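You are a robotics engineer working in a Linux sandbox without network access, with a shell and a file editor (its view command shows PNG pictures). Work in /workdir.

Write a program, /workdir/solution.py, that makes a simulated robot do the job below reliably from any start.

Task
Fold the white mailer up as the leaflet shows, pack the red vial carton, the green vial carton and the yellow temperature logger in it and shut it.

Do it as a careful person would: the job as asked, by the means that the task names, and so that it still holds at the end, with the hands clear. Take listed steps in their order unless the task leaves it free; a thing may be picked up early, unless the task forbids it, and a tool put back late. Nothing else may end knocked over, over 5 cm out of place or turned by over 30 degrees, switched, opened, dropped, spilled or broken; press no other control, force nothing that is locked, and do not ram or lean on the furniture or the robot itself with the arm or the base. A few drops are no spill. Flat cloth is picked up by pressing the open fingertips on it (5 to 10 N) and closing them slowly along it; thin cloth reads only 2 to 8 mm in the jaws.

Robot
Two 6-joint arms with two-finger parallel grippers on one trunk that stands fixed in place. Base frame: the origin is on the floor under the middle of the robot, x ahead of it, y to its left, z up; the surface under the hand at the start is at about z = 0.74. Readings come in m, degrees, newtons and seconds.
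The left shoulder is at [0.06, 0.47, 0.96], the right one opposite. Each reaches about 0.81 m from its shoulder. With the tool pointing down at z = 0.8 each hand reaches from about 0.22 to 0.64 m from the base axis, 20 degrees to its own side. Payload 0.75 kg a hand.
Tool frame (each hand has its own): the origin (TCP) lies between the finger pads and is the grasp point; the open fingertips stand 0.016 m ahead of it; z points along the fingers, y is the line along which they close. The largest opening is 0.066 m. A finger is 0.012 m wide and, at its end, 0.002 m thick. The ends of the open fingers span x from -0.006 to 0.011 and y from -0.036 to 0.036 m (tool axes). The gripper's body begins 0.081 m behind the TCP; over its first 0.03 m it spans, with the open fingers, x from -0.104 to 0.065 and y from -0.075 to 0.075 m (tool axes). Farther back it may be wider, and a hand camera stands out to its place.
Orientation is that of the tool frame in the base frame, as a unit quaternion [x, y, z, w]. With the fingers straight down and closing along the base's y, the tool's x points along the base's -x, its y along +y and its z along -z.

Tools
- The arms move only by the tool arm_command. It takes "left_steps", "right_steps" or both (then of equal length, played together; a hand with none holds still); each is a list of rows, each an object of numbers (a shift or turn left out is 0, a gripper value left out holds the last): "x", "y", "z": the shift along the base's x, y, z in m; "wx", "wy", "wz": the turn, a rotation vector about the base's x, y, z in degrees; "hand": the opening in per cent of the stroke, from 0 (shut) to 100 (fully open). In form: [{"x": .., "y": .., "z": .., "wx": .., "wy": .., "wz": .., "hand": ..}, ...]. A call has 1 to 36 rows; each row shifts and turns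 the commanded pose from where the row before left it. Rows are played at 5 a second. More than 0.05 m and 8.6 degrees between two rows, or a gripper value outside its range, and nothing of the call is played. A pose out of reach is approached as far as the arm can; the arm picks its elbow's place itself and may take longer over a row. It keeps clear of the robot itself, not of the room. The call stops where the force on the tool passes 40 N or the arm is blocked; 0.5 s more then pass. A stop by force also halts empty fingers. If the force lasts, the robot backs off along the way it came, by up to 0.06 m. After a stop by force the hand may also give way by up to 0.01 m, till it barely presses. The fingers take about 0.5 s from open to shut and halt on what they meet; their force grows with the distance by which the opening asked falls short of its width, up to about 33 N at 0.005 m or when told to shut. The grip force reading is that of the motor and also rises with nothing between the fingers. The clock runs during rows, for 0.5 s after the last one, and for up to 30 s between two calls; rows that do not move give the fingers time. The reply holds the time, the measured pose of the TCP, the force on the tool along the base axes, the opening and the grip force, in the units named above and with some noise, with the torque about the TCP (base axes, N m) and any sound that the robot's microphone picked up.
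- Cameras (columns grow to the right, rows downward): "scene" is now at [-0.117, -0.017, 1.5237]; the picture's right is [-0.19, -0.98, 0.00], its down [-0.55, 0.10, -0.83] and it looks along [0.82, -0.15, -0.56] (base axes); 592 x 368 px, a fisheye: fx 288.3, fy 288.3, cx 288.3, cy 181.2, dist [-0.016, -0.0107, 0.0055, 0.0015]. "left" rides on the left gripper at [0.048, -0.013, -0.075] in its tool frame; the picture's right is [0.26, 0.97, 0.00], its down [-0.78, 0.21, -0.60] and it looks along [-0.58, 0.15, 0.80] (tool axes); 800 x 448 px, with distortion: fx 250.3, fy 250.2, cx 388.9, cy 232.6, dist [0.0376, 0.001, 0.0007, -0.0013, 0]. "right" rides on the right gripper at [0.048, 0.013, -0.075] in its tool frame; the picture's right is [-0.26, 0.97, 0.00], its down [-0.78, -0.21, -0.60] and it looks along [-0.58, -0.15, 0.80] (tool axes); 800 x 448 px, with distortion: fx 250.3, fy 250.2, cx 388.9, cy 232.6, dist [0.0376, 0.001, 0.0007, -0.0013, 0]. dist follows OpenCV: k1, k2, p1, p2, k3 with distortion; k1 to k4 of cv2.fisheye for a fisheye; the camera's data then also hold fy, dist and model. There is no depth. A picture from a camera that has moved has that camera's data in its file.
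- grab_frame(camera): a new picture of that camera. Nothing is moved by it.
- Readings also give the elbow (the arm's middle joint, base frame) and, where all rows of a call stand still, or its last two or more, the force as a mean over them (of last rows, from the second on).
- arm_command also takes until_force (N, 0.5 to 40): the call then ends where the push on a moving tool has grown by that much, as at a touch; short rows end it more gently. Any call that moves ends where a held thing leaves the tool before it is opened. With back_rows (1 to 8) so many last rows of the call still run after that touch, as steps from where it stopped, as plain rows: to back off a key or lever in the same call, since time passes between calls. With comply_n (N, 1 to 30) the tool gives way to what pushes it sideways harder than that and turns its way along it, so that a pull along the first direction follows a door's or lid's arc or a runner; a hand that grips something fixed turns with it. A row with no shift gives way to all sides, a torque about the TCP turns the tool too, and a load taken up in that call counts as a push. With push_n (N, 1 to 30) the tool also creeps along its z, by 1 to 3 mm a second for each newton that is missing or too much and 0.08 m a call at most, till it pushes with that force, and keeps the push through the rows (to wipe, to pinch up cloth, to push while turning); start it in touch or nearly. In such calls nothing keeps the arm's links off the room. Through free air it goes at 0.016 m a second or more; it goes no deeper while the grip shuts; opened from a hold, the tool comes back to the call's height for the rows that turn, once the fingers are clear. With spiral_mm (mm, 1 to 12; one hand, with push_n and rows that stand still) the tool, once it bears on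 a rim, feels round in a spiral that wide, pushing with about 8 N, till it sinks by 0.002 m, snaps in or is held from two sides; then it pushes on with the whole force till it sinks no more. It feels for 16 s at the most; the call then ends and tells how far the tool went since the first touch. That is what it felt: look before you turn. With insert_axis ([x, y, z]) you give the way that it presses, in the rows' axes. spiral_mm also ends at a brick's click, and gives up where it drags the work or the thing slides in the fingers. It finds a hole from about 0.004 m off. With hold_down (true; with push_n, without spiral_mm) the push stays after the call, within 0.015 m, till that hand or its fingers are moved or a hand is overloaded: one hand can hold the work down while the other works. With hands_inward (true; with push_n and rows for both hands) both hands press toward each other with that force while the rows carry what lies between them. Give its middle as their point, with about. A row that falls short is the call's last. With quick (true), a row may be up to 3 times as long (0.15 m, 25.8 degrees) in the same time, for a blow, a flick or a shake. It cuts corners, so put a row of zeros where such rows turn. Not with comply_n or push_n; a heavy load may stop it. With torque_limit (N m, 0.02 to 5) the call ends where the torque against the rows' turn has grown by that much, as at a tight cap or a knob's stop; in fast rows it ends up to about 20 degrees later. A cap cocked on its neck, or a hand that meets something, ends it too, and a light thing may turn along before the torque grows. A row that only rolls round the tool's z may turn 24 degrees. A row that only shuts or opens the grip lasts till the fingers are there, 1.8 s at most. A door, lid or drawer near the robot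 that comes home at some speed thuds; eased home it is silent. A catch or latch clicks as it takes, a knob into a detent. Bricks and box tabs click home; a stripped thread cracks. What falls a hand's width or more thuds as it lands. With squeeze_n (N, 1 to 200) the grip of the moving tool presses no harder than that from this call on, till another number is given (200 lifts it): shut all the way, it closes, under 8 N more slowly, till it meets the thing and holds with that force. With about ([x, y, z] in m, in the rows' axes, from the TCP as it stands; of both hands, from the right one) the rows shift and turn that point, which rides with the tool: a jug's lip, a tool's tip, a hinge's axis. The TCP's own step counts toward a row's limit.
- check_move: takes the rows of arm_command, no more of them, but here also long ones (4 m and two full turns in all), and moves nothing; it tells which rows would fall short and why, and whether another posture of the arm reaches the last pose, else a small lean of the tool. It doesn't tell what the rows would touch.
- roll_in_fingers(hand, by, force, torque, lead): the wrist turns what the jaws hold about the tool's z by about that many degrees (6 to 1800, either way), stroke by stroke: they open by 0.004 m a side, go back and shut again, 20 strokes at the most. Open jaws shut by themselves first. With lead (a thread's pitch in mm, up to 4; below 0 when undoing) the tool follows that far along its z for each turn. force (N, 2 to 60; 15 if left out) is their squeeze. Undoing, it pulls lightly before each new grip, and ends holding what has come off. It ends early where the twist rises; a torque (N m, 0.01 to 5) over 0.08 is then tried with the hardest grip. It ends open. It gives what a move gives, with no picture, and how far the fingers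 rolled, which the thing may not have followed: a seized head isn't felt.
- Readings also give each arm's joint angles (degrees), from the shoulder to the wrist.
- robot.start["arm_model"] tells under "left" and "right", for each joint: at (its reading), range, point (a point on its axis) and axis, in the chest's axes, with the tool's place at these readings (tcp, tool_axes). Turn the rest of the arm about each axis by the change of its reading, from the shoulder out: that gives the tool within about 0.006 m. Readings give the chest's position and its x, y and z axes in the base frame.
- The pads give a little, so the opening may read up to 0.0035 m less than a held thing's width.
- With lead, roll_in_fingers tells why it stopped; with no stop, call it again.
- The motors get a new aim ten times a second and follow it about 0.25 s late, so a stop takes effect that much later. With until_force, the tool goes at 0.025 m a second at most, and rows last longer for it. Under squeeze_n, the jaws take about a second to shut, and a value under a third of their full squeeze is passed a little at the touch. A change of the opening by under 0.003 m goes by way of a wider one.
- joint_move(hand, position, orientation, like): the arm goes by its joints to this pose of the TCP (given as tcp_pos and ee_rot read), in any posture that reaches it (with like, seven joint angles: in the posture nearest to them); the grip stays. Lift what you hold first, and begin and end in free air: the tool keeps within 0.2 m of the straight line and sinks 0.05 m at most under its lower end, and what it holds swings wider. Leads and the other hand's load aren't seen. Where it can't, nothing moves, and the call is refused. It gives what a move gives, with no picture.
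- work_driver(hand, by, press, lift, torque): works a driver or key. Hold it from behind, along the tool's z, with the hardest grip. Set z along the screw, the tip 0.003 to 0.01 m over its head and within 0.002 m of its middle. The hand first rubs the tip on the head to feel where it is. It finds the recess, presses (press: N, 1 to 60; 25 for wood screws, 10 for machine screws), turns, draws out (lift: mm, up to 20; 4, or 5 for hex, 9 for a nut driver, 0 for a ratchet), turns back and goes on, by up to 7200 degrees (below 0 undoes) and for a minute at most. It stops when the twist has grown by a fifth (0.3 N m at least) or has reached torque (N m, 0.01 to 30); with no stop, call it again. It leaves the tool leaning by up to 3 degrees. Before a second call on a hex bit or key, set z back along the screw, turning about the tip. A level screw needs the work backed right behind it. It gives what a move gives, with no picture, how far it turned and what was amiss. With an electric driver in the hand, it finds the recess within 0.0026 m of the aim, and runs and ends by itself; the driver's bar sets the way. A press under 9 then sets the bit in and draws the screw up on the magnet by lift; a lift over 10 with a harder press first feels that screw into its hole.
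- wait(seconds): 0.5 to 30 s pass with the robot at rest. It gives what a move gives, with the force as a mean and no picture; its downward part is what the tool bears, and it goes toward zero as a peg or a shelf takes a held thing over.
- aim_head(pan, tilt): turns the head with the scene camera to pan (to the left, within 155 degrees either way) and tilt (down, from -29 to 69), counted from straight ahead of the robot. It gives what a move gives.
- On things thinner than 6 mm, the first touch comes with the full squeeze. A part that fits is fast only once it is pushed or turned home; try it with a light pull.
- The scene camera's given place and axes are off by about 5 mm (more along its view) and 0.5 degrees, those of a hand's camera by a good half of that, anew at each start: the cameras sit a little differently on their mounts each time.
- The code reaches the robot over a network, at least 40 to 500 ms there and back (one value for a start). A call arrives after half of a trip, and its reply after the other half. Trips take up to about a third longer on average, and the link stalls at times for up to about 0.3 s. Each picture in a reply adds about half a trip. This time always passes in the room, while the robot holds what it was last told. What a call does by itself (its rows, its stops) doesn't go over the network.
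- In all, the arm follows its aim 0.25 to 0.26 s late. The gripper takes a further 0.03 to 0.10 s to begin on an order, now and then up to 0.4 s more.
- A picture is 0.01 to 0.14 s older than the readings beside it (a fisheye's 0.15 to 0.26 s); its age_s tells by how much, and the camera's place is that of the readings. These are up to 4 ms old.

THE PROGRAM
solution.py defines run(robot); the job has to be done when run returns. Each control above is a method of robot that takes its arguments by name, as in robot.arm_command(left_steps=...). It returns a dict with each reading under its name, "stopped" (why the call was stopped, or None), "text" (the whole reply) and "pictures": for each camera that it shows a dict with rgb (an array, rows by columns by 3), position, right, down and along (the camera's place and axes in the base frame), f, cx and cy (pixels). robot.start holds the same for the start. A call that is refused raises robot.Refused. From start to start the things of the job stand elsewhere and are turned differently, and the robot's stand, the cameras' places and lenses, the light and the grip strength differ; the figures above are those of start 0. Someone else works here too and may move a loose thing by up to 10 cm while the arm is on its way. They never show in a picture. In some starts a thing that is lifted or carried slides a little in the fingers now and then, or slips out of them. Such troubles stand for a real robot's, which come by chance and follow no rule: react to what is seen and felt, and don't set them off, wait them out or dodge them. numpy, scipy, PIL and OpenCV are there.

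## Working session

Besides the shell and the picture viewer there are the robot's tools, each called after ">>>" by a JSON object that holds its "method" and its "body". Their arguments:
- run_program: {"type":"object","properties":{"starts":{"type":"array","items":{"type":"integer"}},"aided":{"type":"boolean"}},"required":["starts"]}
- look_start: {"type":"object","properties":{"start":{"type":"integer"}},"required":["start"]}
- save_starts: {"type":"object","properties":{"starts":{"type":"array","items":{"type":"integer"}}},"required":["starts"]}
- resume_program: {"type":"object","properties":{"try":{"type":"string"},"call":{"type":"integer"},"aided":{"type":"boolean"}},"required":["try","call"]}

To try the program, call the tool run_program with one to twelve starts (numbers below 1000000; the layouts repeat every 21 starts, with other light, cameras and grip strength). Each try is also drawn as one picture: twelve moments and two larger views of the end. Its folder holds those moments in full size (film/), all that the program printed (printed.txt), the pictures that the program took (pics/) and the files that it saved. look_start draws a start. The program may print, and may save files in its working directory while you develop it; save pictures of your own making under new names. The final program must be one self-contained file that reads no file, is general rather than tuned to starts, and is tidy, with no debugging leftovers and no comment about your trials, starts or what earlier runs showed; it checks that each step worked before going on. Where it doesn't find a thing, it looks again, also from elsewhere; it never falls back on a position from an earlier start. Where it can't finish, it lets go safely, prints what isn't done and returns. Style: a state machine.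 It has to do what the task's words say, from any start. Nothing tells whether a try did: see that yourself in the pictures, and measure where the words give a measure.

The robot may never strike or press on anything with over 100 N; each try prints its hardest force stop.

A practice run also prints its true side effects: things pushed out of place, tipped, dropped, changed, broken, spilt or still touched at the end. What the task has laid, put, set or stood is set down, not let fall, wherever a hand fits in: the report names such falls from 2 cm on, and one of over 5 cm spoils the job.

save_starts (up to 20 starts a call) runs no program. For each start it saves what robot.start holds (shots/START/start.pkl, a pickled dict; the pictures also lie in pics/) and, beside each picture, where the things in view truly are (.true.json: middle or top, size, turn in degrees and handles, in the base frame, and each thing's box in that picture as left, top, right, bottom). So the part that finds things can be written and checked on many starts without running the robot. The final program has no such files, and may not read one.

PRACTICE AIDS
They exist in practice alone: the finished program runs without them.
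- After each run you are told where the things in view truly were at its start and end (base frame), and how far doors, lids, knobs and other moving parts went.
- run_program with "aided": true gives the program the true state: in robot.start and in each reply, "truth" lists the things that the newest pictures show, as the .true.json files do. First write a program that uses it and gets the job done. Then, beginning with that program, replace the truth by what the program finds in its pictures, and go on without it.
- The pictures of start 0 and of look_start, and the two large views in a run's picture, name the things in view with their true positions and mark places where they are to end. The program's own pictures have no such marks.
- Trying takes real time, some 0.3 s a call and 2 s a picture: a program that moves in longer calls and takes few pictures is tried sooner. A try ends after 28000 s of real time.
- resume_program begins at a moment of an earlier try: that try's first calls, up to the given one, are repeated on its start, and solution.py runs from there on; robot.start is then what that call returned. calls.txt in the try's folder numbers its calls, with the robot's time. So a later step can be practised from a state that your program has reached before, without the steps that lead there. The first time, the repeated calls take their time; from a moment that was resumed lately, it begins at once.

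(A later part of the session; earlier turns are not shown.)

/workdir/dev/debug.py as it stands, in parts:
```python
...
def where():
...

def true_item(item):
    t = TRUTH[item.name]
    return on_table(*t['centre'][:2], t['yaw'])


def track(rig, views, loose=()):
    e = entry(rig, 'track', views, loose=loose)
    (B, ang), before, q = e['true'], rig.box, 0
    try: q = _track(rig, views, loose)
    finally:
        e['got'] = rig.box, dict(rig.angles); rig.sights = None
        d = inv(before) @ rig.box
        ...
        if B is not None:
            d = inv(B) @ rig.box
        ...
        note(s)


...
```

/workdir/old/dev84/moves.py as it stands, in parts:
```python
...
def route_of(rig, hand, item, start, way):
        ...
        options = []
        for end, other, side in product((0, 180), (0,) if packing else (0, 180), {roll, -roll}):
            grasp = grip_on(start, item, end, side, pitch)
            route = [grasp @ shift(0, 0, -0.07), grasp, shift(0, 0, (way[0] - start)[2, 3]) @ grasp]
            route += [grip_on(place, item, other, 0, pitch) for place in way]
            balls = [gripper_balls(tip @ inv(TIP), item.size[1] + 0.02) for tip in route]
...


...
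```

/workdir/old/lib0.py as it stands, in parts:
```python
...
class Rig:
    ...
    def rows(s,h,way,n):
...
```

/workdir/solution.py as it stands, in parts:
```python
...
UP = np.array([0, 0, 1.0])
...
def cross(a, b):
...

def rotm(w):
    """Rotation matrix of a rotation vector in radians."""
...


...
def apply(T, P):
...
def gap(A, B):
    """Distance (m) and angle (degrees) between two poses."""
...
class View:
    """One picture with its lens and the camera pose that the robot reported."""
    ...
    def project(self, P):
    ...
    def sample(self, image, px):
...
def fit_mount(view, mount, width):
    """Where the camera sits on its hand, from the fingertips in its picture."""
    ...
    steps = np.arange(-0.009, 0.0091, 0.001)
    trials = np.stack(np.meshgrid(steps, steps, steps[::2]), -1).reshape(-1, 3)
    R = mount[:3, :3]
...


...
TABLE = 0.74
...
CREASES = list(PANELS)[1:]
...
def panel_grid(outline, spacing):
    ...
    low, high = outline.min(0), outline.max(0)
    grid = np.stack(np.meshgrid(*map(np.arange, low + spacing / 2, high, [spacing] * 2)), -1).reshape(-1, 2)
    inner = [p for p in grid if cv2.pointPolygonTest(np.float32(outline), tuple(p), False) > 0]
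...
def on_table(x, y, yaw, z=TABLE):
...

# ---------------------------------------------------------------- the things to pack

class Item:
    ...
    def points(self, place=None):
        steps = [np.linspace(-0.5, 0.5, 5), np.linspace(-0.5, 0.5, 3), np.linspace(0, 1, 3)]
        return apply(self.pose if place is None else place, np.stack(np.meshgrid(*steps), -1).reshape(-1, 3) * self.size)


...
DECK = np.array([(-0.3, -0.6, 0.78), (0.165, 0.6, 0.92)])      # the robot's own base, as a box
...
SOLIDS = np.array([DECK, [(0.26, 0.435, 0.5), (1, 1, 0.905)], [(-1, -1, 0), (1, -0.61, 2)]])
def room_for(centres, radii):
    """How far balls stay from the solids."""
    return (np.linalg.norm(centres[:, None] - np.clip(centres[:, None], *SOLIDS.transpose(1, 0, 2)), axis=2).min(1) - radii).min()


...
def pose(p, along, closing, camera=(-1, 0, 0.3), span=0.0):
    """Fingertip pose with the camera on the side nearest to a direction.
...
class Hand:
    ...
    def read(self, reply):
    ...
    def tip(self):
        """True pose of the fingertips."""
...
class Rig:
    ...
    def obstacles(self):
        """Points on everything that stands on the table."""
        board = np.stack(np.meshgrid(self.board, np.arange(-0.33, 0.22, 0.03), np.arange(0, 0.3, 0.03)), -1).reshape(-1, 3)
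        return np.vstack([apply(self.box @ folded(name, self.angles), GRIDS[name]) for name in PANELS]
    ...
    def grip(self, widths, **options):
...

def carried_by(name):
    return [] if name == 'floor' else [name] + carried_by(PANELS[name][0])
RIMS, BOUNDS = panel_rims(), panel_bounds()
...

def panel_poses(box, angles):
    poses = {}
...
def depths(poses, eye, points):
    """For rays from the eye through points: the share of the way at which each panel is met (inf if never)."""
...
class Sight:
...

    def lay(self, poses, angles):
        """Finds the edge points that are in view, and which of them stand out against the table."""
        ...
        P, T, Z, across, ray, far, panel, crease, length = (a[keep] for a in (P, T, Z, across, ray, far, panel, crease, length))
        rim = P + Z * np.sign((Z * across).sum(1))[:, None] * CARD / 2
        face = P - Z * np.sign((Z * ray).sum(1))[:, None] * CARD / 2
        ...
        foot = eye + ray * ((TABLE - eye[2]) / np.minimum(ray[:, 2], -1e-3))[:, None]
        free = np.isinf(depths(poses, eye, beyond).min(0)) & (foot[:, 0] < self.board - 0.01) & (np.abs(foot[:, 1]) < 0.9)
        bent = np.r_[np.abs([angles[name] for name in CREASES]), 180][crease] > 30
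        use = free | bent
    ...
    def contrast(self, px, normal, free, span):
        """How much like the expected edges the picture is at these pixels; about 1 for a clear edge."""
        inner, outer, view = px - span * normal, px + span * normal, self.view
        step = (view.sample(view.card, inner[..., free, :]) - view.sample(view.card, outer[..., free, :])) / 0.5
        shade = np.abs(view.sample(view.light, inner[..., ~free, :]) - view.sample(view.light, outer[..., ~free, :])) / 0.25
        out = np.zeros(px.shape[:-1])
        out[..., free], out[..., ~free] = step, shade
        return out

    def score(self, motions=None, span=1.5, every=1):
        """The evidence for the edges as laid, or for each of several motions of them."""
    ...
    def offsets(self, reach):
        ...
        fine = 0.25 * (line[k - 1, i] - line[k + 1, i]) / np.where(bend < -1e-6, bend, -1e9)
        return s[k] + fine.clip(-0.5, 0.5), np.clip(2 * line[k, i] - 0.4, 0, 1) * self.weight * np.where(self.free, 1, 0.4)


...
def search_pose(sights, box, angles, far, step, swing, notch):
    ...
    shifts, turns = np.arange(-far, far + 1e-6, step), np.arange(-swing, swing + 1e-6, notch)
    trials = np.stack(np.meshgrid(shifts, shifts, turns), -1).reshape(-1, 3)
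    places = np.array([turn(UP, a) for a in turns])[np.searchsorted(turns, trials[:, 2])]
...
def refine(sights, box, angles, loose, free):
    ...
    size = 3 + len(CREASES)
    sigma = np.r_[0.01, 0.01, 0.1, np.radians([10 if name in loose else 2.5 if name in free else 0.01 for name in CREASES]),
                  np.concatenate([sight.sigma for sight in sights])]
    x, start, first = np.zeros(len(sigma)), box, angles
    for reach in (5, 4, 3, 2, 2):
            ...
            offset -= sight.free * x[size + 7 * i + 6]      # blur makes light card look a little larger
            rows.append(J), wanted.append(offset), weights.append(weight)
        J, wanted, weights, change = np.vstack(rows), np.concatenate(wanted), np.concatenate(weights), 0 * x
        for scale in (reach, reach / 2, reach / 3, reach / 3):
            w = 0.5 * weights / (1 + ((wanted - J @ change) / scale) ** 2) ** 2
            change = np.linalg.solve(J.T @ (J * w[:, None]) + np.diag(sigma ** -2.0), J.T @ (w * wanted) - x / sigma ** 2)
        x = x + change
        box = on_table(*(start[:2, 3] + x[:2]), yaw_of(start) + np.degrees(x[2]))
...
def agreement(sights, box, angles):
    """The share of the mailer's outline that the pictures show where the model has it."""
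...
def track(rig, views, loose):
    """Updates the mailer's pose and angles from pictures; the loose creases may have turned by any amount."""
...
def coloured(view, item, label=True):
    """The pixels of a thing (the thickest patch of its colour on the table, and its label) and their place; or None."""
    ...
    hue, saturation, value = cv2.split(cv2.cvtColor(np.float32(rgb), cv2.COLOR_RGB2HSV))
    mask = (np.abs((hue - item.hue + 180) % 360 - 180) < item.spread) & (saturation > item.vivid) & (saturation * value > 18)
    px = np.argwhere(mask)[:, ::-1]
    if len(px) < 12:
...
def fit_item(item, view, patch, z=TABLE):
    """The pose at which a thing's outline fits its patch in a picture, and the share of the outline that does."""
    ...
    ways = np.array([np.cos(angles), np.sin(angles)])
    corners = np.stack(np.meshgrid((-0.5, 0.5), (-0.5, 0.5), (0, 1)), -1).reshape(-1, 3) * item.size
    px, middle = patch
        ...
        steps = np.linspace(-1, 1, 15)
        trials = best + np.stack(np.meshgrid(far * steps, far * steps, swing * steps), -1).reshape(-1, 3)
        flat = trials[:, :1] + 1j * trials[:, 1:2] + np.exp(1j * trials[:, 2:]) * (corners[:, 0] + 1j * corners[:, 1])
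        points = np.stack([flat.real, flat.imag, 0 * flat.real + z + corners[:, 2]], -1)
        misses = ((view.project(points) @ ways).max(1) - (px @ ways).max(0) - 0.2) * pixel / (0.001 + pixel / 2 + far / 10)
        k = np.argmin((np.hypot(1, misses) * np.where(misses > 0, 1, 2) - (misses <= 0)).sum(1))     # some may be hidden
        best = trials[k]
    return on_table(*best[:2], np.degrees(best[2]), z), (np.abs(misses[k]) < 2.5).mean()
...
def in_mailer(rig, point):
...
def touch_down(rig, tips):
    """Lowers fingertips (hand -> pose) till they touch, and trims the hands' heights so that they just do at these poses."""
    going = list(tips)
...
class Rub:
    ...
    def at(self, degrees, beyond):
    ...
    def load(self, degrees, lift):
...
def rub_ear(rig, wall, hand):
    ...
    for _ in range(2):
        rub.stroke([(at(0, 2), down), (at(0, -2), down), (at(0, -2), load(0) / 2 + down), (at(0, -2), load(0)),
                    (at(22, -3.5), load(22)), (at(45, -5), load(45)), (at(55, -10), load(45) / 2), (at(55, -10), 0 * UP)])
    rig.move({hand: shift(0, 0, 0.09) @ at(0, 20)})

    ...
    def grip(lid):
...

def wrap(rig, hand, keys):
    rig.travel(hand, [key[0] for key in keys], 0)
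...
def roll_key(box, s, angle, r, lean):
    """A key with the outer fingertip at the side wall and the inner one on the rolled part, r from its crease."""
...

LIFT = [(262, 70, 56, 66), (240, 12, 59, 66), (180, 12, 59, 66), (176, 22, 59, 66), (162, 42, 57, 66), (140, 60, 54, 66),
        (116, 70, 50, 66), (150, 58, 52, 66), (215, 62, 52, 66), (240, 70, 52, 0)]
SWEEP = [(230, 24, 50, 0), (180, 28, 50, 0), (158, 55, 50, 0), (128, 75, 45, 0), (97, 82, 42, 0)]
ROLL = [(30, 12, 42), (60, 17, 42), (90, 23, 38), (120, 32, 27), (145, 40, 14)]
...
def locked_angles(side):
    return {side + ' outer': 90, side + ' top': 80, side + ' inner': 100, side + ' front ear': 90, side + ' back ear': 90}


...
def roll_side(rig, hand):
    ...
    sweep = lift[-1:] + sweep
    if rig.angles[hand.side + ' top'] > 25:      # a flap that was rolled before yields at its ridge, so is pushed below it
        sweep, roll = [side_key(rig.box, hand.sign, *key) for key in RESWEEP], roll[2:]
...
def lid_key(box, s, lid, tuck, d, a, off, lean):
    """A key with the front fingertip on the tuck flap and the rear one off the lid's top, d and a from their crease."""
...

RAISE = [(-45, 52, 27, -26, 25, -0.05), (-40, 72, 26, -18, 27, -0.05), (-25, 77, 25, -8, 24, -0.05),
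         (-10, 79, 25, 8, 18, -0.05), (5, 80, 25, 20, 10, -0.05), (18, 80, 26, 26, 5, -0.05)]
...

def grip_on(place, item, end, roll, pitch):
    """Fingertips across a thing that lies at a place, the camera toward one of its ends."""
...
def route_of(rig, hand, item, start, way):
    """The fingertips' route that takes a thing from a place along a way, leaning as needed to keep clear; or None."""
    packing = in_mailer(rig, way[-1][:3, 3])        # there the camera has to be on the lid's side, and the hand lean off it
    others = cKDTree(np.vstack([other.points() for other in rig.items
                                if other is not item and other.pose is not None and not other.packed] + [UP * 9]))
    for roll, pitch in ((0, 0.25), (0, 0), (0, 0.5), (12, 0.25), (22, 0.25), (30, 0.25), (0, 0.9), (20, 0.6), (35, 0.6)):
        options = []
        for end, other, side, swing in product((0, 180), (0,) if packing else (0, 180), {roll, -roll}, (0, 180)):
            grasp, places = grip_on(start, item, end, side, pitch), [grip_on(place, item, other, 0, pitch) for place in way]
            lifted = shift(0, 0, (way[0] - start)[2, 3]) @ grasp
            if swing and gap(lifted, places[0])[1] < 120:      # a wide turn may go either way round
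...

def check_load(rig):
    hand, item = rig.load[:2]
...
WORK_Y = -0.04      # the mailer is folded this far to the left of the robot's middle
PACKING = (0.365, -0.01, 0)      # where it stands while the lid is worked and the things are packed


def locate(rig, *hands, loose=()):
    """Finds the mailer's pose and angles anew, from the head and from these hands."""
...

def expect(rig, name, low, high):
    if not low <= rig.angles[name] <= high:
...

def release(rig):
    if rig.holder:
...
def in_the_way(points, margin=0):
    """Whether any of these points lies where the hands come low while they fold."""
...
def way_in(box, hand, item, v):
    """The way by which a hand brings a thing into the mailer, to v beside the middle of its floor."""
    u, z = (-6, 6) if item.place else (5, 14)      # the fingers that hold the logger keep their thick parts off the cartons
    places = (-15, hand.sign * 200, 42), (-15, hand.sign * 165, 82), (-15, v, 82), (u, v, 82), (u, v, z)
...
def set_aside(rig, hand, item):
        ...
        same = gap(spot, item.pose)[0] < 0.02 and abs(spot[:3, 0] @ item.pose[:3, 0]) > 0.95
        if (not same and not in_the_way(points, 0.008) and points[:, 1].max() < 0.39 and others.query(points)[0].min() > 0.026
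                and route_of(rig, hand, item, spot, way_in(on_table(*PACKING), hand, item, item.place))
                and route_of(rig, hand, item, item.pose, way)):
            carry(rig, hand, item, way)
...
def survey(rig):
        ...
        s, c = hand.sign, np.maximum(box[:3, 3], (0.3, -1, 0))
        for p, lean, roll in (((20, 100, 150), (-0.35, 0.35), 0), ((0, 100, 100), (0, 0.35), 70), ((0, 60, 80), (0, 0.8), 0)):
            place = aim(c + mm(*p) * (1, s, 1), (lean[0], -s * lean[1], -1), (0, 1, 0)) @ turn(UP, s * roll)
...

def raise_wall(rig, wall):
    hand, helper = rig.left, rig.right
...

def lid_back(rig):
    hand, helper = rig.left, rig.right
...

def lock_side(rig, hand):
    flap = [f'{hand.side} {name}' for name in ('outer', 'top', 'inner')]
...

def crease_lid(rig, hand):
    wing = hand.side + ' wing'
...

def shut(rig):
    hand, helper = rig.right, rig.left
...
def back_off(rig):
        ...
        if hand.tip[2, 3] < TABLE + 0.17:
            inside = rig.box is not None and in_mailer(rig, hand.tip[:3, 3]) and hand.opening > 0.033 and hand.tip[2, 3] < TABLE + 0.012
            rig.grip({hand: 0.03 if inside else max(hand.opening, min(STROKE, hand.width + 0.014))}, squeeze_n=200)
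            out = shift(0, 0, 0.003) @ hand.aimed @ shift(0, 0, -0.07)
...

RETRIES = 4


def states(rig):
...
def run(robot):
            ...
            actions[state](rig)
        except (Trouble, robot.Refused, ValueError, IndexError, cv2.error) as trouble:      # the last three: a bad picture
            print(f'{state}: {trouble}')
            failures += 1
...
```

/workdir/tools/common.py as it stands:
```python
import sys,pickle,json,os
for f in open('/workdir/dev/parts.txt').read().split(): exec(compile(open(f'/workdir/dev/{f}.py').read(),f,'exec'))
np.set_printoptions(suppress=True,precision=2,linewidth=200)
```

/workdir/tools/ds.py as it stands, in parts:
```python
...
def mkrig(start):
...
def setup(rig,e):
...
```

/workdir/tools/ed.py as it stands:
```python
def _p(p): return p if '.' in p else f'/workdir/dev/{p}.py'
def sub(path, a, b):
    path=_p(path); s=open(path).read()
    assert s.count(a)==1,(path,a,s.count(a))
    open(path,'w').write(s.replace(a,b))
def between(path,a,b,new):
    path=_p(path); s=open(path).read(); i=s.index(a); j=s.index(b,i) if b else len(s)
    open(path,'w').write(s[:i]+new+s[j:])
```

```bash
cd /workdir && python3 - <<'E'
exec(open('/workdir/tools/ed.py').read())
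sub('debug', "    try: q = _track(rig, views, loose)\n", "    try: _track(rig, views, loose); q = SHARE[0]\n")
sub('debug', "; rig.sights = None", "")
sub('debug', "def true_item(item):", "SHARE, _agreement = [0], agreement\ndef agreement(*a):\n    SHARE[0] = _agreement(*a); return SHARE[0]\n\n\ndef true_item(item):")
sub('model', """        steps = [np.linspace(-0.5, 0.5, 5), np.linspace(-0.5, 0.5, 3), np.linspace(0, 1, 3)]
        return apply(self.pose if place is None else place, np.stack(np.meshgrid(*steps), -1).reshape(-1, 3) * self.size)
""", """        shares = lattice(np.linspace(-0.5, 0.5, 5), np.linspace(-0.5, 0.5, 3), np.linspace(0, 1, 3))
        return apply(self.pose if place is None else place, shares * self.size)
""")
sub('kin', "def rotm(w):", '''def lattice(*axes):
    """All combinations of these coordinates, one in each row."""
    return np.stack(np.meshgrid(*axes), -1).reshape(-1, len(axes))


def rotm(w):''')
sub('view', "np.stack(np.meshgrid(steps, steps, steps[::2]), -1).reshape(-1, 3)", "lattice(steps, steps, steps[::2])")
sub('model', "np.stack(np.meshgrid(*map(np.arange, low + spacing / 2, high, [spacing] * 2)), -1).reshape(-1, 2)", "lattice(*map(np.arange, low + spacing / 2, high, [spacing] * 2))")
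sub('rig', "np.stack(np.meshgrid(self.board, np.arange(-0.33, 0.22, 0.03), np.arange(0, 0.3, 0.03)), -1).reshape(-1, 3)", "lattice(self.board, np.arange(-0.33, 0.22, 0.03), np.arange(0, 0.3, 0.03))")
sub('track', "np.stack(np.meshgrid(shifts, shifts, turns), -1).reshape(-1, 3)", "lattice(shifts, shifts, turns)")
sub('track', "np.stack(np.meshgrid((-0.5, 0.5), (-0.5, 0.5), (0, 1)), -1).reshape(-1, 3)", "lattice((-0.5, 0.5), (-0.5, 0.5), (0, 1))")
sub('track', "np.stack(np.meshgrid(far * steps, far * steps, swing * steps), -1).reshape(-1, 3)", "lattice(far * steps, far * steps, swing * steps)")
sub('rig', """    return (np.linalg.norm(centres[:, None] - np.clip(centres[:, None], *SOLIDS.transpose(1, 0, 2)), axis=2).min(1) - radii).min()
""", """    nearest = np.clip(centres[:, None], SOLIDS[:, 0], SOLIDS[:, 1])
    return (np.linalg.norm(centres[:, None] - nearest, axis=2).min(1) - radii).min()
""")
between('track', '''    def lay(self, poses, angles):''', "        rim = P + Z *", '''    def hidden(self, ray, far):
        """Which points, so far along these rays, lie behind an arm, a thing or the robot's base."""
        eye, along = self.view.pose[:3, 3], ray @ self.centres.T
        in_line = (self.centres ** 2).sum(1) - along ** 2 < self.radii ** 2
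        under_deck = (eye[0] < DECK[1, 0]) & (eye[0] + ray[:, 0] * (0.9 - eye[2]) / (ray[:, 2] + 1e-9) < 0.15)
        return (in_line & (along > 0) & (along < far[:, None] + 0.01)).any(1) | under_deck

    def lay(self, poses, angles):
        """Finds the edge points that are in view, and which of them stand out against the table."""
        view, (panel, P, T, N, crease) = self.view, RIMS
        eye, R = view.pose[:3, 3], poses[panel, :3, :3]
        P, T, N = ((R @ vectors[..., None])[..., 0] for vectors in (P, T, N))
        P, Z = P + poses[panel, :3, 3], R[..., 2]
        far = np.linalg.norm(P - eye, axis=1)
        ray = (P - eye) / far[:, None]
        across = np.cross(T, ray)
        length = np.linalg.norm(across, axis=1)
        across *= (np.sign((across * N).sum(1)) / (length + 1e-9))[:, None]
        framed = (ray @ view.pose[:3, 2] > 0.3) & view.inside(view.project(P), 6)
        keep = np.flatnonzero((length > 0.3) & framed & ~self.hidden(ray, far))
        keep = keep[depths(poses, eye, P[keep]).min(0) > 1 - 0.002 / far[keep]]
        P, T, Z, across, ray = (vectors[keep] for vectors in (P, T, Z, across, ray))
        far, panel, crease, length = (values[keep] for values in (far, panel, crease, length))
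''')
sub('track', """        free = np.isinf(depths(poses, eye, beyond).min(0)) & (foot[:, 0] < self.board - 0.01) & (np.abs(foot[:, 1]) < 0.9)
""", """        over_table = (foot[:, 0] < self.board - 0.01) & (np.abs(foot[:, 1]) < 0.9)
        free = np.isinf(depths(poses, eye, beyond).min(0)) & over_table
""")
between('track', "        inner, outer, view = px - span * normal", "    def score(self", '''        inner, outer, view = px - span * normal, px + span * normal, self.view
        step = lambda image, which: view.sample(image, inner[..., which, :]) - view.sample(image, outer[..., which, :])
        out = np.zeros(px.shape[:-1])
        out[..., free], out[..., ~free] = step(view.card, free) / 0.5, np.abs(step(view.light, ~free)) / 0.25
        return out

''')
sub('track', """        return s[k] + fine.clip(-0.5, 0.5), np.clip(2 * line[k, i] - 0.4, 0, 1) * self.weight * np.where(self.free, 1, 0.4)
""", """        weight = np.clip(2 * line[k, i] - 0.4, 0, 1) * self.weight * np.where(self.free, 1, 0.4)
        return s[k] + fine.clip(-0.5, 0.5), weight
""")
sub('track', """    sigma = np.r_[0.01, 0.01, 0.1, np.radians([10 if name in loose else 2.5 if name in free else 0.01 for name in CREASES]),
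                  np.concatenate([sight.sigma for sight in sights])]
""", """    play = np.radians([10 if name in loose else 2.5 if name in free else 0.01 for name in CREASES])
    sigma = np.r_[0.01, 0.01, 0.1, play, np.concatenate([sight.sigma for sight in sights])]
""")
sub('track', """            rows.append(J), wanted.append(offset), weights.append(weight)
""", """            rows.append(J)
            wanted.append(offset)
            weights.append(weight)
""")
sub('track', """            change = np.linalg.solve(J.T @ (J * w[:, None]) + np.diag(sigma ** -2.0), J.T @ (w * wanted) - x / sigma ** 2)
""", """            info = J.T @ (J * w[:, None]) + np.diag(sigma ** -2.0)
            change = np.linalg.solve(info, J.T @ (w * wanted) - x / sigma ** 2)
""")
sub('track', """    mask = (np.abs((hue - item.hue + 180) % 360 - 180) < item.spread) & (saturation > item.vivid) & (saturation * value > 18)
""", """    vivid = (saturation > item.vivid) & (saturation * value > 18)
    mask = vivid & (np.abs((hue - item.hue + 180) % 360 - 180) < item.spread)
""")
sub('track', """        misses = ((view.project(points) @ ways).max(1) - (px @ ways).max(0) - 0.2) * pixel / (0.001 + pixel / 2 + far / 10)
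        k = np.argmin((np.hypot(1, misses) * np.where(misses > 0, 1, 2) - (misses <= 0)).sum(1))     # some may be hidden
""", """        beyond = (view.project(points) @ ways).max(1) - (px @ ways).max(0) - 0.2
        misses = beyond * pixel / (0.001 + pixel / 2 + far / 10)
        cost = np.hypot(1, misses) * np.where(misses > 0, 1, 2) - (misses <= 0)      # a part may be hidden
        k = np.argmin(cost.sum(1))
""")
sub('moves', '"""Lowers fingertips (hand -> pose) till they touch, and trims the hands\' heights so that they just do at these poses."""', '"""Lowers fingertips (hand -> pose) till they touch, and trims the hands so that they just do at these poses."""')
sub('moves', """(at(0, -2), load(0)),
                    (at(22, -3.5), load(22)), (at(45, -5), load(45)), (at(55, -10), load(45) / 2), (at(55, -10), 0 * UP)])""", """(at(0, -2), load(0)),
                    (at(22, -3.5), load(22)), (at(45, -5), load(45)),
                    (at(55, -10), load(45) / 2), (at(55, -10), 0 * UP)])""")
sub('moves', """LIFT = [(262, 70, 56, 66), (240, 12, 59, 66), (180, 12, 59, 66), (176, 22, 59, 66), (162, 42, 57, 66), (140, 60, 54, 66),
        (116, 70, 50, 66), (150, 58, 52, 66), (215, 62, 52, 66), (240, 70, 52, 0)]""", """# The arguments of side_key, and for ROLL those of roll_key.
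LIFT = [(262, 70, 56, 66), (240, 12, 59, 66), (180, 12, 59, 66), (176, 22, 59, 66), (162, 42, 57, 66),
        (140, 60, 54, 66), (116, 70, 50, 66), (150, 58, 52, 66), (215, 62, 52, 66), (240, 70, 52, 0)]""")
sub('moves', """    return {side + ' outer': 90, side + ' top': 80, side + ' inner': 100, side + ' front ear': 90, side + ' back ear': 90}
""", """    angles = {'outer': 90, 'top': 80, 'inner': 100, 'front ear': 90, 'back ear': 90}
    return {f'{side} {name}': angle for name, angle in angles.items()}
""")
sub('moves', "      # a flap that was rolled before yields at its ridge, so is pushed below it", "      # a flap rolled before yields at its ridge, so is pushed below it")
sub('moves', "RAISE = [(-45, 52", "# The arguments of lid_key.\nRAISE = [(-45, 52")
sub('moves', "in_mailer(rig, way[-1][:3, 3])        # there the camera has to be on the lid's side, and the hand lean off it", "in_mailer(rig, way[-1][:3, 3])      # there the camera is on the lid's side, and the hand leans off it")
sub('moves', "    for roll, pitch in ((0, 0.25), (0, 0), (0, 0.5), (12, 0.25), (22, 0.25), (30, 0.25), (0, 0.9), (20, 0.6), (35, 0.6)):", "    for roll, pitch in LEANS:")
sub('moves', "def grip_on(place, item, end, roll, pitch):", "# How a hand may lean on a thing, the best way first: roll in degrees, and pitch as a slope.\nLEANS = [(0, 0.25), (0, 0), (0, 0.5), (12, 0.25), (22, 0.25), (30, 0.25), (0, 0.9), (20, 0.6), (35, 0.6)]\n\n\ndef grip_on(place, item, end, roll, pitch):")
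sub('moves', "# ---------------------------------------------------------------- the things to pack\n", "# ---------------------------------------------------------------- carrying the things\n")
sub('moves', """            grasp, places = grip_on(start, item, end, side, pitch), [grip_on(place, item, other, 0, pitch) for place in way]
""", """            grasp = grip_on(start, item, end, side, pitch)
            places = [grip_on(place, item, other, 0, pitch) for place in way]
""")
sub('steps', "      # the fingers that hold the logger keep their thick parts off the cartons", "      # round the logger, the fingers' thick parts keep off the cartons")
sub('steps', """        if (not same and not in_the_way(points, 0.008) and points[:, 1].max() < 0.39 and others.query(points)[0].min() > 0.026
                and route_of(rig, hand, item, spot, way_in(on_table(*PACKING), hand, item, item.place))
""", """        free = not in_the_way(points, 0.008) and points[:, 1].max() < 0.39 and others.query(points)[0].min() > 0.026
        if (free and not same and route_of(rig, hand, item, spot, way_in(on_table(*PACKING), hand, item, item.place))
""")
sub('steps', "        for p, lean, roll in (((20, 100, 150), (-0.35, 0.35), 0), ((0, 100, 100), (0, 0.35), 70), ((0, 60, 80), (0, 0.8), 0)):", "        for p, lean, roll in SURVEY:")
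sub('steps', "PACKING = (0.365, -0.01, 0)      # where it stands while the lid is worked and the things are packed\n", """PACKING = (0.365, -0.01, 0)      # where it stands while the lid is worked and the things are packed
# From where a hand looks at the flat blank: place (mm from its middle), lean and roll.
SURVEY = [((20, 100, 150), (-0.35, 0.35), 0), ((0, 100, 100), (0, 0.35), 70), ((0, 60, 80), (0, 0.8), 0)]
""")
sub('steps', """            inside = rig.box is not None and in_mailer(rig, hand.tip[:3, 3]) and hand.opening > 0.033 and hand.tip[2, 3] < TABLE + 0.012
            rig.grip({hand: 0.03 if inside else""", """            low = rig.box is not None and in_mailer(rig, hand.tip[:3, 3]) and hand.tip[2, 3] < TABLE + 0.012
            inside = low and hand.opening > 0.033      # its fingers' backs lie against the walls
            rig.grip({hand: 0.03 if inside else""")
sub('steps', "        except (Trouble, robot.Refused, ValueError, IndexError, cv2.error) as trouble:      # the last three: a bad picture\n", "        except (Trouble, robot.Refused, *UNREADABLE) as trouble:\n")
sub('steps', "RETRIES = 4\n", "RETRIES = 4\nUNREADABLE = ValueError, IndexError, cv2.error      # what a fit raises on a picture that shows too little\n")
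for f,a,d in (('steps','def release(rig):','Has the hand that holds the mailer down leave it.'),
  ('steps','def expect(rig, name, low, high):','Checks the angle of a crease, as last seen.'),
  ('steps','def raise_wall(rig, wall):','Creases the back or the front wall, so that it stands up by itself.'),
  ('steps','def lid_back(rig):','Gets the lid out of the way of the hands.'),
  ('steps','def lock_side(rig, hand):','Rolls a side wall over its ears, till its tabs click into the floor.'),
  ('steps','def crease_lid(rig, hand):','Creases the tuck flap, unless that is done, and the wing on a hand\'s side.'),
  ('steps','def shut(rig):','Brings the lid over, with its wings inside the walls and its tuck flap behind the front wall.'),
  ('moves','def wrap(rig, hand, keys):','Comes in, folds the flap over and leaves.'),
  ('moves','def check_load(rig):','Checks that the jaws are as far apart as the carried thing is wide.'),
  ('track','def panel_poses(box, angles):','The motions from the flat blank to the base frame, for all panels.'),
  ('track','def carried_by(name):','The creases that turn a panel.'),
  ):
    sub(f, a+'\n', a+'\n    """'+d+'"""\n')
E
python3 tools/build.py final; python3 tools/lint.py; awk 'length>120 {print NR": "$0}' solution.py; grep -n "#" solution.py | grep -v "# -----" | cut -c1-150 | sed 's/.*#/#/' | tr '\n' ' ' | cut -c1-3500; wc solution.py
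```

```text
undefined {}
unused []
long []
# the readings list a fixed joint too # Its frame: origin on the table under the middle of the floor, x toward the lid, y left, z up. # where it is laid across the floor of the mailer, mm to the left of the middle # the middle of the fingertips, in the tool frame # the first three joints of an arm that is out of the way # How far a joint's command has to lead it, going down and going up in angle. # of the joints, N m/rad # Errors of one arm: joint offsets, the camera's turn on its mount, the shift of the hand, sag of two joints. # the robot's own base, as a box # Boxes that the arms keep out of: the base, the bench on the left and the wall on the right. # by how much the hand was felt to be lower than the errors tell, about where it is now # joint readings at which the arm has met something on a way # a straight wrist cannot steer # from the scene camera's reported pose to its true one # the mailer's pose # x of the foot of the leaflet # the sides whose tabs are in the floor # the hand that stands inside the mailer # the hand that carries a thing, the thing, where it was gripped, how high it goes # card that gives way in the jaws counts as a thing that has left them # a side flap's outer creases: straight, half rolled, locked # edges that coincide count once # blur makes light card look a little larger # a part may be hidden # Lengths that pass through mm(), and those in the tables of keys, are millimetres in the mailer's frame. # while off the floor, which the fingertips would drag along # the gripper keeps off the robot's base # a finger that is pushed the way it points presses harder # One finger stays outside the parent panel while the other goes round the crease and lays the flap flat on it. # distance from the crease of the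 wall, then v, inner pad, outer pad and push # v, inner pad, outer pad and push # The arguments of side_key, and for ROLL those of roll_key. # a flap rolled before yields at its ridge, so is pushed below it # The arguments of lid_key. # How a hand may lean on a thing, the best way first: roll in degrees, and pitch as a slope. # there the camera is on the lid's side, and the hand leans off it # a wide turn may go either way round # away from the bench # lower, it is the table # the mailer is folded this far to the left of the robot's middle # where it stands while the lid is worked and the things are packed # From where a hand looks at the flat blank: place (mm from its middle), lean and roll. # a leaning hand can take a tall thing, but not a flat one # round the logger, the fingers' thick parts keep off the cartons # no farther: the flap's spring is to hold the lid shut # its fingers' backs lie against the walls # what a fit raises on a picture that shows too little 
  2354  15001 111519 solution.py
```

```bash
cd /workdir; cat tools/ds.py | cut -c1-200 | head -40; sed -n 1,14p tools/tt.py | cut -c1-220; python3 tools/build.py; timeout 200 python3 tools/dry.py 6 | cut -c1-300
```

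```text
exec(open('/workdir/tools/common.py').read())
import pickle
def load(run):
    return pickle.load(open(f'/workdir/runs/{run}/log.pkl','rb'))
def mkrig(start):
    class R: pass
    r=R(); r.start=pickle.load(open(f'/workdir/shots/{start%21}/start.pkl','rb'))
    return Rig(r)
def unpack(rig,d):
    v=object.__new__(View); v.__dict__.update(d)
    v.rgb=cv2.imdecode(d['png'],1)
    v.develop()
    v.hand=rig.hands[d['side']] if d['side'] else None
    for s,(q,w,e) in d['balls'].items():
        h=rig.hands[s]; h.q,h.width,h.error=q,w,e
    return v
def setup(rig,e):
    rig.box,rig.angles,rig.board=e['box'],dict(e['angles']),e['board']
    for it,(p,k) in zip(rig.items,e['items']): it.pose,it.packed=p,k
    return [unpack(rig,d) for d in e['views']]
def sheet(ims,cols,path='/workdir/v/a.png'):
    h=max(i.shape[0] for i in ims); w=max(i.shape[1] for i in ims)
    rows=-(-len(ims)//cols); out=np.zeros((rows*h,cols*w,3),np.uint8)
    for k,i in enumerate(ims): out[k//cols*h:k//cols*h+i.shape[0],k%cols*w:k%cols*w+i.shape[1]]=i
    cv2.imwrite(path,out[...,::-1])
# tt.py RUN[,RUN] [entries] [draw]
exec(open('/workdir/tools/ds.py').read())
import time
short = lambda n: n.replace('left ', 'L').replace('right ', 'R').replace('front ear', 'fe').replace('back ear', 'be')
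sel=[int(x) for x in sys.argv[2].split(',')] if len(sys.argv)>2 and sys.argv[2]!='all' else None
ims=[]; errs=[]
def draw(s):
    v=s.view; lo=np.maximum(s.px.min(0)-15,0).astype(int) if len(s.px) else np.array([0,0]); hi=(s.px.max(0)+15).astype(int) if len(s.px) else np.array([300,300])
    c=v.rgb[lo[1]:hi[1],lo[0]:hi[0]]; k=min(600/c.shape[1],480/c.shape[0])
    im=cv2.resize(c,None,fx=k,fy=k,interpolation=cv2.INTER_CUBIC)
    for p,f in zip(s.px,s.free): cv2.circle(im,tuple(np.round((p-lo+.5)*k-.5).astype(int)),1,(255,0,0) if f else (0,90,255),-1)
    return im
for run in sys.argv[1].split(','):
    D=load(run); rig=mkrig(int(run.split('start')[1]))
6 20s 649 r>0.26,0.31,0 g>0.53,0.31,0
('item', 'back wall', 'draw_out/bear_down', 'r') -6 @6
('item', 'back wall', 'draw_out/touch_down', 'r') -6 @6
('item', 'back wall', 'make_ready/draw_out', 'r') -4 @6
```

```bash
cd /workdir && cat > tools/regress.py <<'E'
exec(open('/workdir/tools/ds.py').read())
run=sys.argv[1]; D=load(run); rig=mkrig(int(run.split('start')[1])); worst=0
for k,e in list(enumerate(D['log']))[::6]:
    if 'got' in e and 'loose' in e:
        rig.locked=e.get('locked',[]); views=setup(rig,e); track(rig,views,e['loose'])
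        print(k,f"{gap(rig.box,e['got'][0])[0]*1e3:.2f}",f"{max(abs(rig.angles[n]-e['got'][1][n]) for n in CREASES):.1f}",end=' | ')
for k,e in enumerate(D['log']):
    if 'item' in e:
        views=setup(rig,e); it=[i for i in rig.items if i.name==e['item']][0]; p=coloured(views[0],it); T=fit_item(it,views[0],p)[0]
        print('item',f'{gap(T,it.pose)[0]*1e3:.1f}',end=' ')
r=mkrig(3); v=View(r.robot.start['pictures']['left']); h=r.left
print(np.round(gap(fit_mount(v,h.mount_read,h.width),h.mount_read),4))
E
python3 tools/regress.py 102_start80; python3 tools/build.py final; python3 tools/lint.py; cp solution.py old/final107.py
```

```text
0 0.00 0.0 | 12 0.00 0.0 | 18 0.00 0.0 | 24 0.01 0.0 | 30 0.03 0.0 | 36 0.14 0.5 | 42 0.66 2.2 | 48 0.29 0.5 | 54 0.47 1.3 | 60 0.25 1.1 | item 0.0 item 0.0 item 0.0 item 0.0 item 0.0 item 0.0 [0.   0.03]
undefined {}
unused []
long []
```

>>> {"method": "run_program", "body": {"starts": [105,106,107,108,109,110,111,112,113,114,115,116], "aided": false}}

```text
start 105: the program ran to its end; ended at 587 s after 395 calls; force stops 5, the hardest at 44 N; side effects: none; picture: runs/107_start105/film.png
truly, at the start (base frame, m): white mailer middle [0.323, -0.028, 0.741], turned -106.0 degrees; red vial carton middle [0.319, 0.277, 0.756], turned -115.0 degrees; white mailer inside top [0.327, -0.029, 0.743], turned -106.0 degrees; green vial carton middle [0.436, 0.258, 0.756], turned -93.0 degrees; yellow temperature logger middle [0.35, -0.436, 0.749], turned -130.0 degrees; white mailer right back ear middle [0.372, -0.16, 0.741], turned to 0.0 degrees (shut 90.0, open 0.0); white mailer left inner wall middle [0.377, 0.159, 0.741], turned to 0.0 degrees (shut 90.0, open 0.0); white mailer left wall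 top middle [0.367, 0.126, 0.741], turned to 0.0 degrees (shut 90.0, open 0.0); white mailer right lid wing middle [0.456, -0.176, 0.741], turned to 0.0 degrees (shut 90.0, open 0.0); white mailer right outer wall middle [0.288, -0.148, 0.741], turned to -0.0 degrees (shut 90.0, open 0.0); white mailer left outer wall middle [0.358, 0.092, 0.741], turned to -0.0 degrees (shut 90.0, open 0.0); white mailer right wall top middle [0.278, -0.181, 0.741], turned to 0.0 degrees (shut 90.0, open 0.0); white mailer back wall middle [0.405, -0.051, 0.741], turned to -0.0 degrees (shut 90.0, open 0.0); white mailer left front ear middle [0.274, 0.105, 0.741], turned to -0.0 degrees (shut 90.0, open 0.0); white mailer right inner wall middle [0.269, -0.214, 0.741], turned to 0.0 degrees (shut 90.0, open 0.0); white mailer lid middle [0.486, -0.075, 0.741], turned to -0.0 degrees (shut 90.0, open 0.0)
truly, at the end (base frame, m): white mailer middle [0.356, -0.036, 0.741], turned -94.0 degrees; red vial carton middle [0.271, 0.328, 0.756], turned -88.0 degrees; white mailer inside top [0.36, -0.036, 0.743], turned -94.0 degrees; green vial carton middle [0.51, 0.33, 0.756], turned -89.0 degrees; yellow temperature logger middle [0.355, -0.459, 0.749], turned -180.0 degrees; white mailer right front ear middle [0.264, -0.144, 0.742], turned to 0.9 degrees (shut 90.0, open 0.0); white mailer front wall middle [0.271, -0.03, 0.742], turned to 0.0 degrees (shut 90.0, open 0.0); white mailer left front ear middle [0.279, 0.082, 0.75], turned to 19.7 degrees (shut 90.0, open 0.0); white mailer left inner wall middle [0.368, 0.158, 0.742], turned to -0.0 degrees (shut 90.0, open 0.0); white mailer right outer wall middle [0.348, -0.16, 0.741], turned to -0.0 degrees (shut 90.0, open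 0.0); white mailer left wall top middle [0.366, 0.124, 0.742], turned to 0.4 degrees (shut 90.0, open 0.0); white mailer left outer wall middle [0.364, 0.089, 0.741], turned to -0.0 degrees (shut 90.0, open 0.0); white mailer back wall middle [0.414, -0.039, 0.773], turned to 81.6 degrees (shut 90.0, open 0.0); white mailer right wall top middle [0.345, -0.195, 0.742], turned to 0.6 degrees (shut 90.0, open 0.0); white mailer right lid wing middle [0.452, -0.147, 0.838], turned to 0.1 degrees (shut 90.0, open 0.0); white mailer lid middle [0.459, -0.042, 0.838], turned to -41.5 degrees (shut 90.0, open 0.0)
truly, parts that move: white mailer right back ear turns from 90 (shut) to 0 (open) degrees: 0 at the start, -76.1 to 0.1 on the way, -38 at the end; white mailer left inner wall turns from 90 (shut) to 0 (open) degrees: 0 at the start, -0.1 to 0 on the way, -0 at the end; white mailer left wall top turns from 90 (shut) to 0 (open) degrees: 0 at the start, -0.1 to 0.7 on the way, 0.4 at the end; white mailer right lid wing turns from 90 (shut) to 0 (open) degrees: 0 at the start, 0 to 0.2 on the way, 0.1 at the end; white mailer right outer wall turns from 90 (shut) to 0 (open) degrees: -0 at the start, -3.6 to 0.4 on the way, -0 at the end; white mailer left outer wall turns from 90 (shut) to 0 (open) degrees: -0 at the start, -0.1 to 1.4 on the way, -0 at the end; white mailer right wall top turns from 90 (shut) to 0 (open) degrees: 0 at the start, 0 to 2.6 on the way, 0.6 at the end; white mailer back wall turns from 90 (shut) to 0 (open) degrees: -0 at the start, -0 to 162.2 on the way, 81.6 at the end
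front wall: stopped in row 5 (left hand): the force on the tool passed its limit at 40 N
front wall: stopped in row 4 (left hand): the force on the tool passed its limit at 40 N
front wall: stopped in row 4 (left hand): the force on the tool passed its limit at 43 N
front wall: stopped in row 5 (left hand): the force on the tool passed its limit at 40 N
front wall: stopped in row 4 (left hand): the force on the tool passed its limit at 44 N
not done: front wall, left ears, right ears, right side, left side, set sides, right wing, left wing, red carton, green carton, logger, shut

start 106: the program ran to its end; ended at 1324 s after 789 calls; force stops 0; side effects: none; picture: runs/107_start106/film.png
truly, at the start (base frame, m): white mailer middle [0.314, -0.061, 0.741], turned -99.0 degrees; red vial carton middle [0.312, 0.287, 0.756], turned -81.0 degrees; white mailer inside top [0.318, -0.062, 0.743], turned -99.0 degrees; green vial carton middle [0.515, 0.235, 0.756], turned -79.0 degrees; yellow temperature logger middle [0.285, -0.377, 0.749], turned -92.0 degrees; white mailer left inner wall middle [0.345, 0.131, 0.741], turned to 0.0 degrees (shut 90.0, open 0.0); white mailer left wall top middle [0.34, 0.097, 0.741], turned to 0.0 degrees (shut 90.0, open 0.0); white mailer left outer wall middle [0.334, 0.062, 0.741], turned to -0.0 degrees (shut 90.0, open 0.0); white mailer left back ear middle [0.415, 0.038, 0.741], turned to 0.0 degrees (shut 90.0, open 0.0); white mailer right outer wall middle [0.294, -0.184, 0.741], turned to -0.0 degrees (shut 90.0, open 0.0); white mailer right back ear middle [0.379, -0.187, 0.741], turned to 0.0 degrees (shut 90.0, open 0.0); white mailer left lid wing middle [0.498, 0.016, 0.741], turned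 to 0.0 degrees (shut 90.0, open 0.0); white mailer back wall middle [0.399, -0.075, 0.741], turned to -0.0 degrees (shut 90.0, open 0.0); white mailer right wall top middle [0.288, -0.219, 0.741], turned to 0.0 degrees (shut 90.0, open 0.0); white mailer left front ear middle [0.249, 0.065, 0.741], turned to -0.0 degrees (shut 90.0, open 0.0); white mailer right front ear middle [0.213, -0.16, 0.741], turned to -0.0 degrees (shut 90.0, open 0.0)
truly, at the end (base frame, m): white mailer left wall top middle [0.362, 0.086, 0.804], turned to 93.2 degrees (shut 90.0, open 0.0); white mailer left outer wall middle [0.362, 0.09, 0.773], turned to 89.6 degrees (shut 90.0, open 0.0); white mailer left lid wing middle [0.363, 0.078, 0.779], turned to 91.0 degrees (shut 90.0, open 0.0); white mailer left inner wall middle [0.362, 0.082, 0.773], turned to 86.2 degrees (shut 90.0, open 0.0); white mailer right wall top middle [0.355, -0.094, 0.805], turned to 84.2 degrees (shut 90.0, open 0.0); white mailer right outer wall middle [0.354, -0.097, 0.773], turned to 89.6 degrees (shut 90.0, open 0.0); white mailer right inner wall middle [0.355, -0.09, 0.774], turned to 95.1 degrees (shut 90.0, open 0.0); white mailer right lid wing middle [0.356, -0.085, 0.779], turned to 91.0 degrees (shut 90.0, open 0.0); white mailer lid middle [0.359, -0.004, 0.802], turned to 91.3 degrees (shut 90.0, open 0.0); white mailer front wall middle [0.304, -0.002, 0.773], turned to 89.1 degrees (shut 90.0, open 0.0); white mailer back wall middle [0.412, -0.006, 0.773], turned to 91.2 degrees (shut 90.0, open 0.0)
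truly, parts that move: white mailer left inner wall turns from 90 (shut) to 0 (open) degrees: 0 at the start, -0.1 to 110.6 on the way, 86.2 at the end; white mailer left wall top turns from 90 (shut) to 0 (open) degrees: 0 at the start, -0.1 to 98.1 on the way, 93.2 at the end; white mailer left outer wall turns from 90 (shut) to 0 (open) degrees: -0 at the start, -0.1 to 90.4 on the way, 89.6 at the end; white mailer left back ear turns from 90 (shut) to 0 (open) degrees: 0 at the start, -77.1 to 172 on the way, 89.5 at the end; white mailer right outer wall turns from 90 (shut) to 0 (open) degrees: -0 at the start, -3.2 to 90.4 on the way, 89.6 at the end; white mailer right back ear turns from 90 (shut) to 0 (open) degrees: 0 at the start, -77.1 to 172 on the way, 89.5 at the end; white mailer left lid wing turns from 90 (shut) to 0 (open) degrees: 0 at the start, -10.5 to 172 on the way, 91 at the end; white mailer back wall turns from 90 (shut) to 0 (open) degrees: -0 at the start, -0 to 162.6 on the way, 91.2 at the end

start 107: the program ran to its end; ended at 1159 s after 844 calls; force stops 0; side effects: none; picture: runs/107_start107/film.png
truly, at the start (base frame, m): white mailer middle [0.325, -0.025, 0.741], turned -123.0 degrees; red vial carton middle [0.332, 0.299, 0.756], turned -112.0 degrees; white mailer inside top [0.328, -0.027, 0.743], turned -123.0 degrees; green vial carton middle [0.528, 0.233, 0.756], turned -91.0 degrees; yellow temperature logger middle [0.394, -0.39, 0.749], turned -57.0 degrees; white mailer left inner wall middle [0.43, 0.138, 0.741], turned to 0.0 degrees (shut 90.0, open 0.0); white mailer left wall top middle [0.412, 0.109, 0.741], turned to 0.0 degrees (shut 90.0, open 0.0); white mailer left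 front ear middle [0.316, 0.116, 0.741], turned to -0.0 degrees (shut 90.0, open 0.0); white mailer left outer wall middle [0.393, 0.08, 0.741], turned to -0.0 degrees (shut 90.0, open 0.0); white mailer left back ear middle [0.457, 0.025, 0.741], turned to 0.0 degrees (shut 90.0, open 0.0); white mailer right outer wall middle [0.257, -0.13, 0.741], turned to -0.0 degrees (shut 90.0, open 0.0); white mailer right front ear middle [0.192, -0.075, 0.741], turned to -0.0 degrees (shut 90.0, open 0.0); white mailer right wall top middle [0.238, -0.159, 0.741], turned to 0.0 degrees (shut 90.0, open 0.0); white mailer right back ear middle [0.334, -0.166, 0.741], turned to 0.0 degrees (shut 90.0, open 0.0); white mailer front wall middle [0.253, 0.021, 0.741], turned to 0.0 degrees (shut 90.0, open 0.0); white mailer back wall middle [0.397, -0.072, 0.741], turned to -0.0 degrees (shut 90.0, open 0.0)
truly, at the end (base frame, m): white mailer left wall top middle [0.37, 0.08, 0.804], turned to 93.7 degrees (shut 90.0, open 0.0); white mailer left outer wall middle [0.37, 0.084, 0.773], turned to 89.6 degrees (shut 90.0, open 0.0); white mailer right wall top middle [0.372, -0.1, 0.805], turned to 84.5 degrees (shut 90.0, open 0.0); white mailer left lid wing middle [0.372, 0.072, 0.779], turned to 90.2 degrees (shut 90.0, open 0.0); white mailer left inner wall middle [0.37, 0.076, 0.773], turned to 85.6 degrees (shut 90.0, open 0.0); white mailer right outer wall middle [0.372, -0.104, 0.773], turned to 89.6 degrees (shut 90.0, open 0.0); white mailer right inner wall middle [0.372, -0.096, 0.774], turned to 94.8 degrees (shut 90.0, open 0.0); white mailer lid middle [0.372, -0.01, 0.802], turned to 91.6 degrees (shut 90.0, open 0.0); white mailer back wall middle [0.425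, -0.009, 0.773], turned to 90.9 degrees (shut 90.0, open 0.0); white mailer front wall middle [0.317, -0.011, 0.773], turned to 88.8 degrees (shut 90.0, open 0.0); spare grid tray middle [0.548, 0.68, 0.914], turned -90.0 degrees; leaflet middle [0.726, -0.054, 0.873], turned -91.0 degrees
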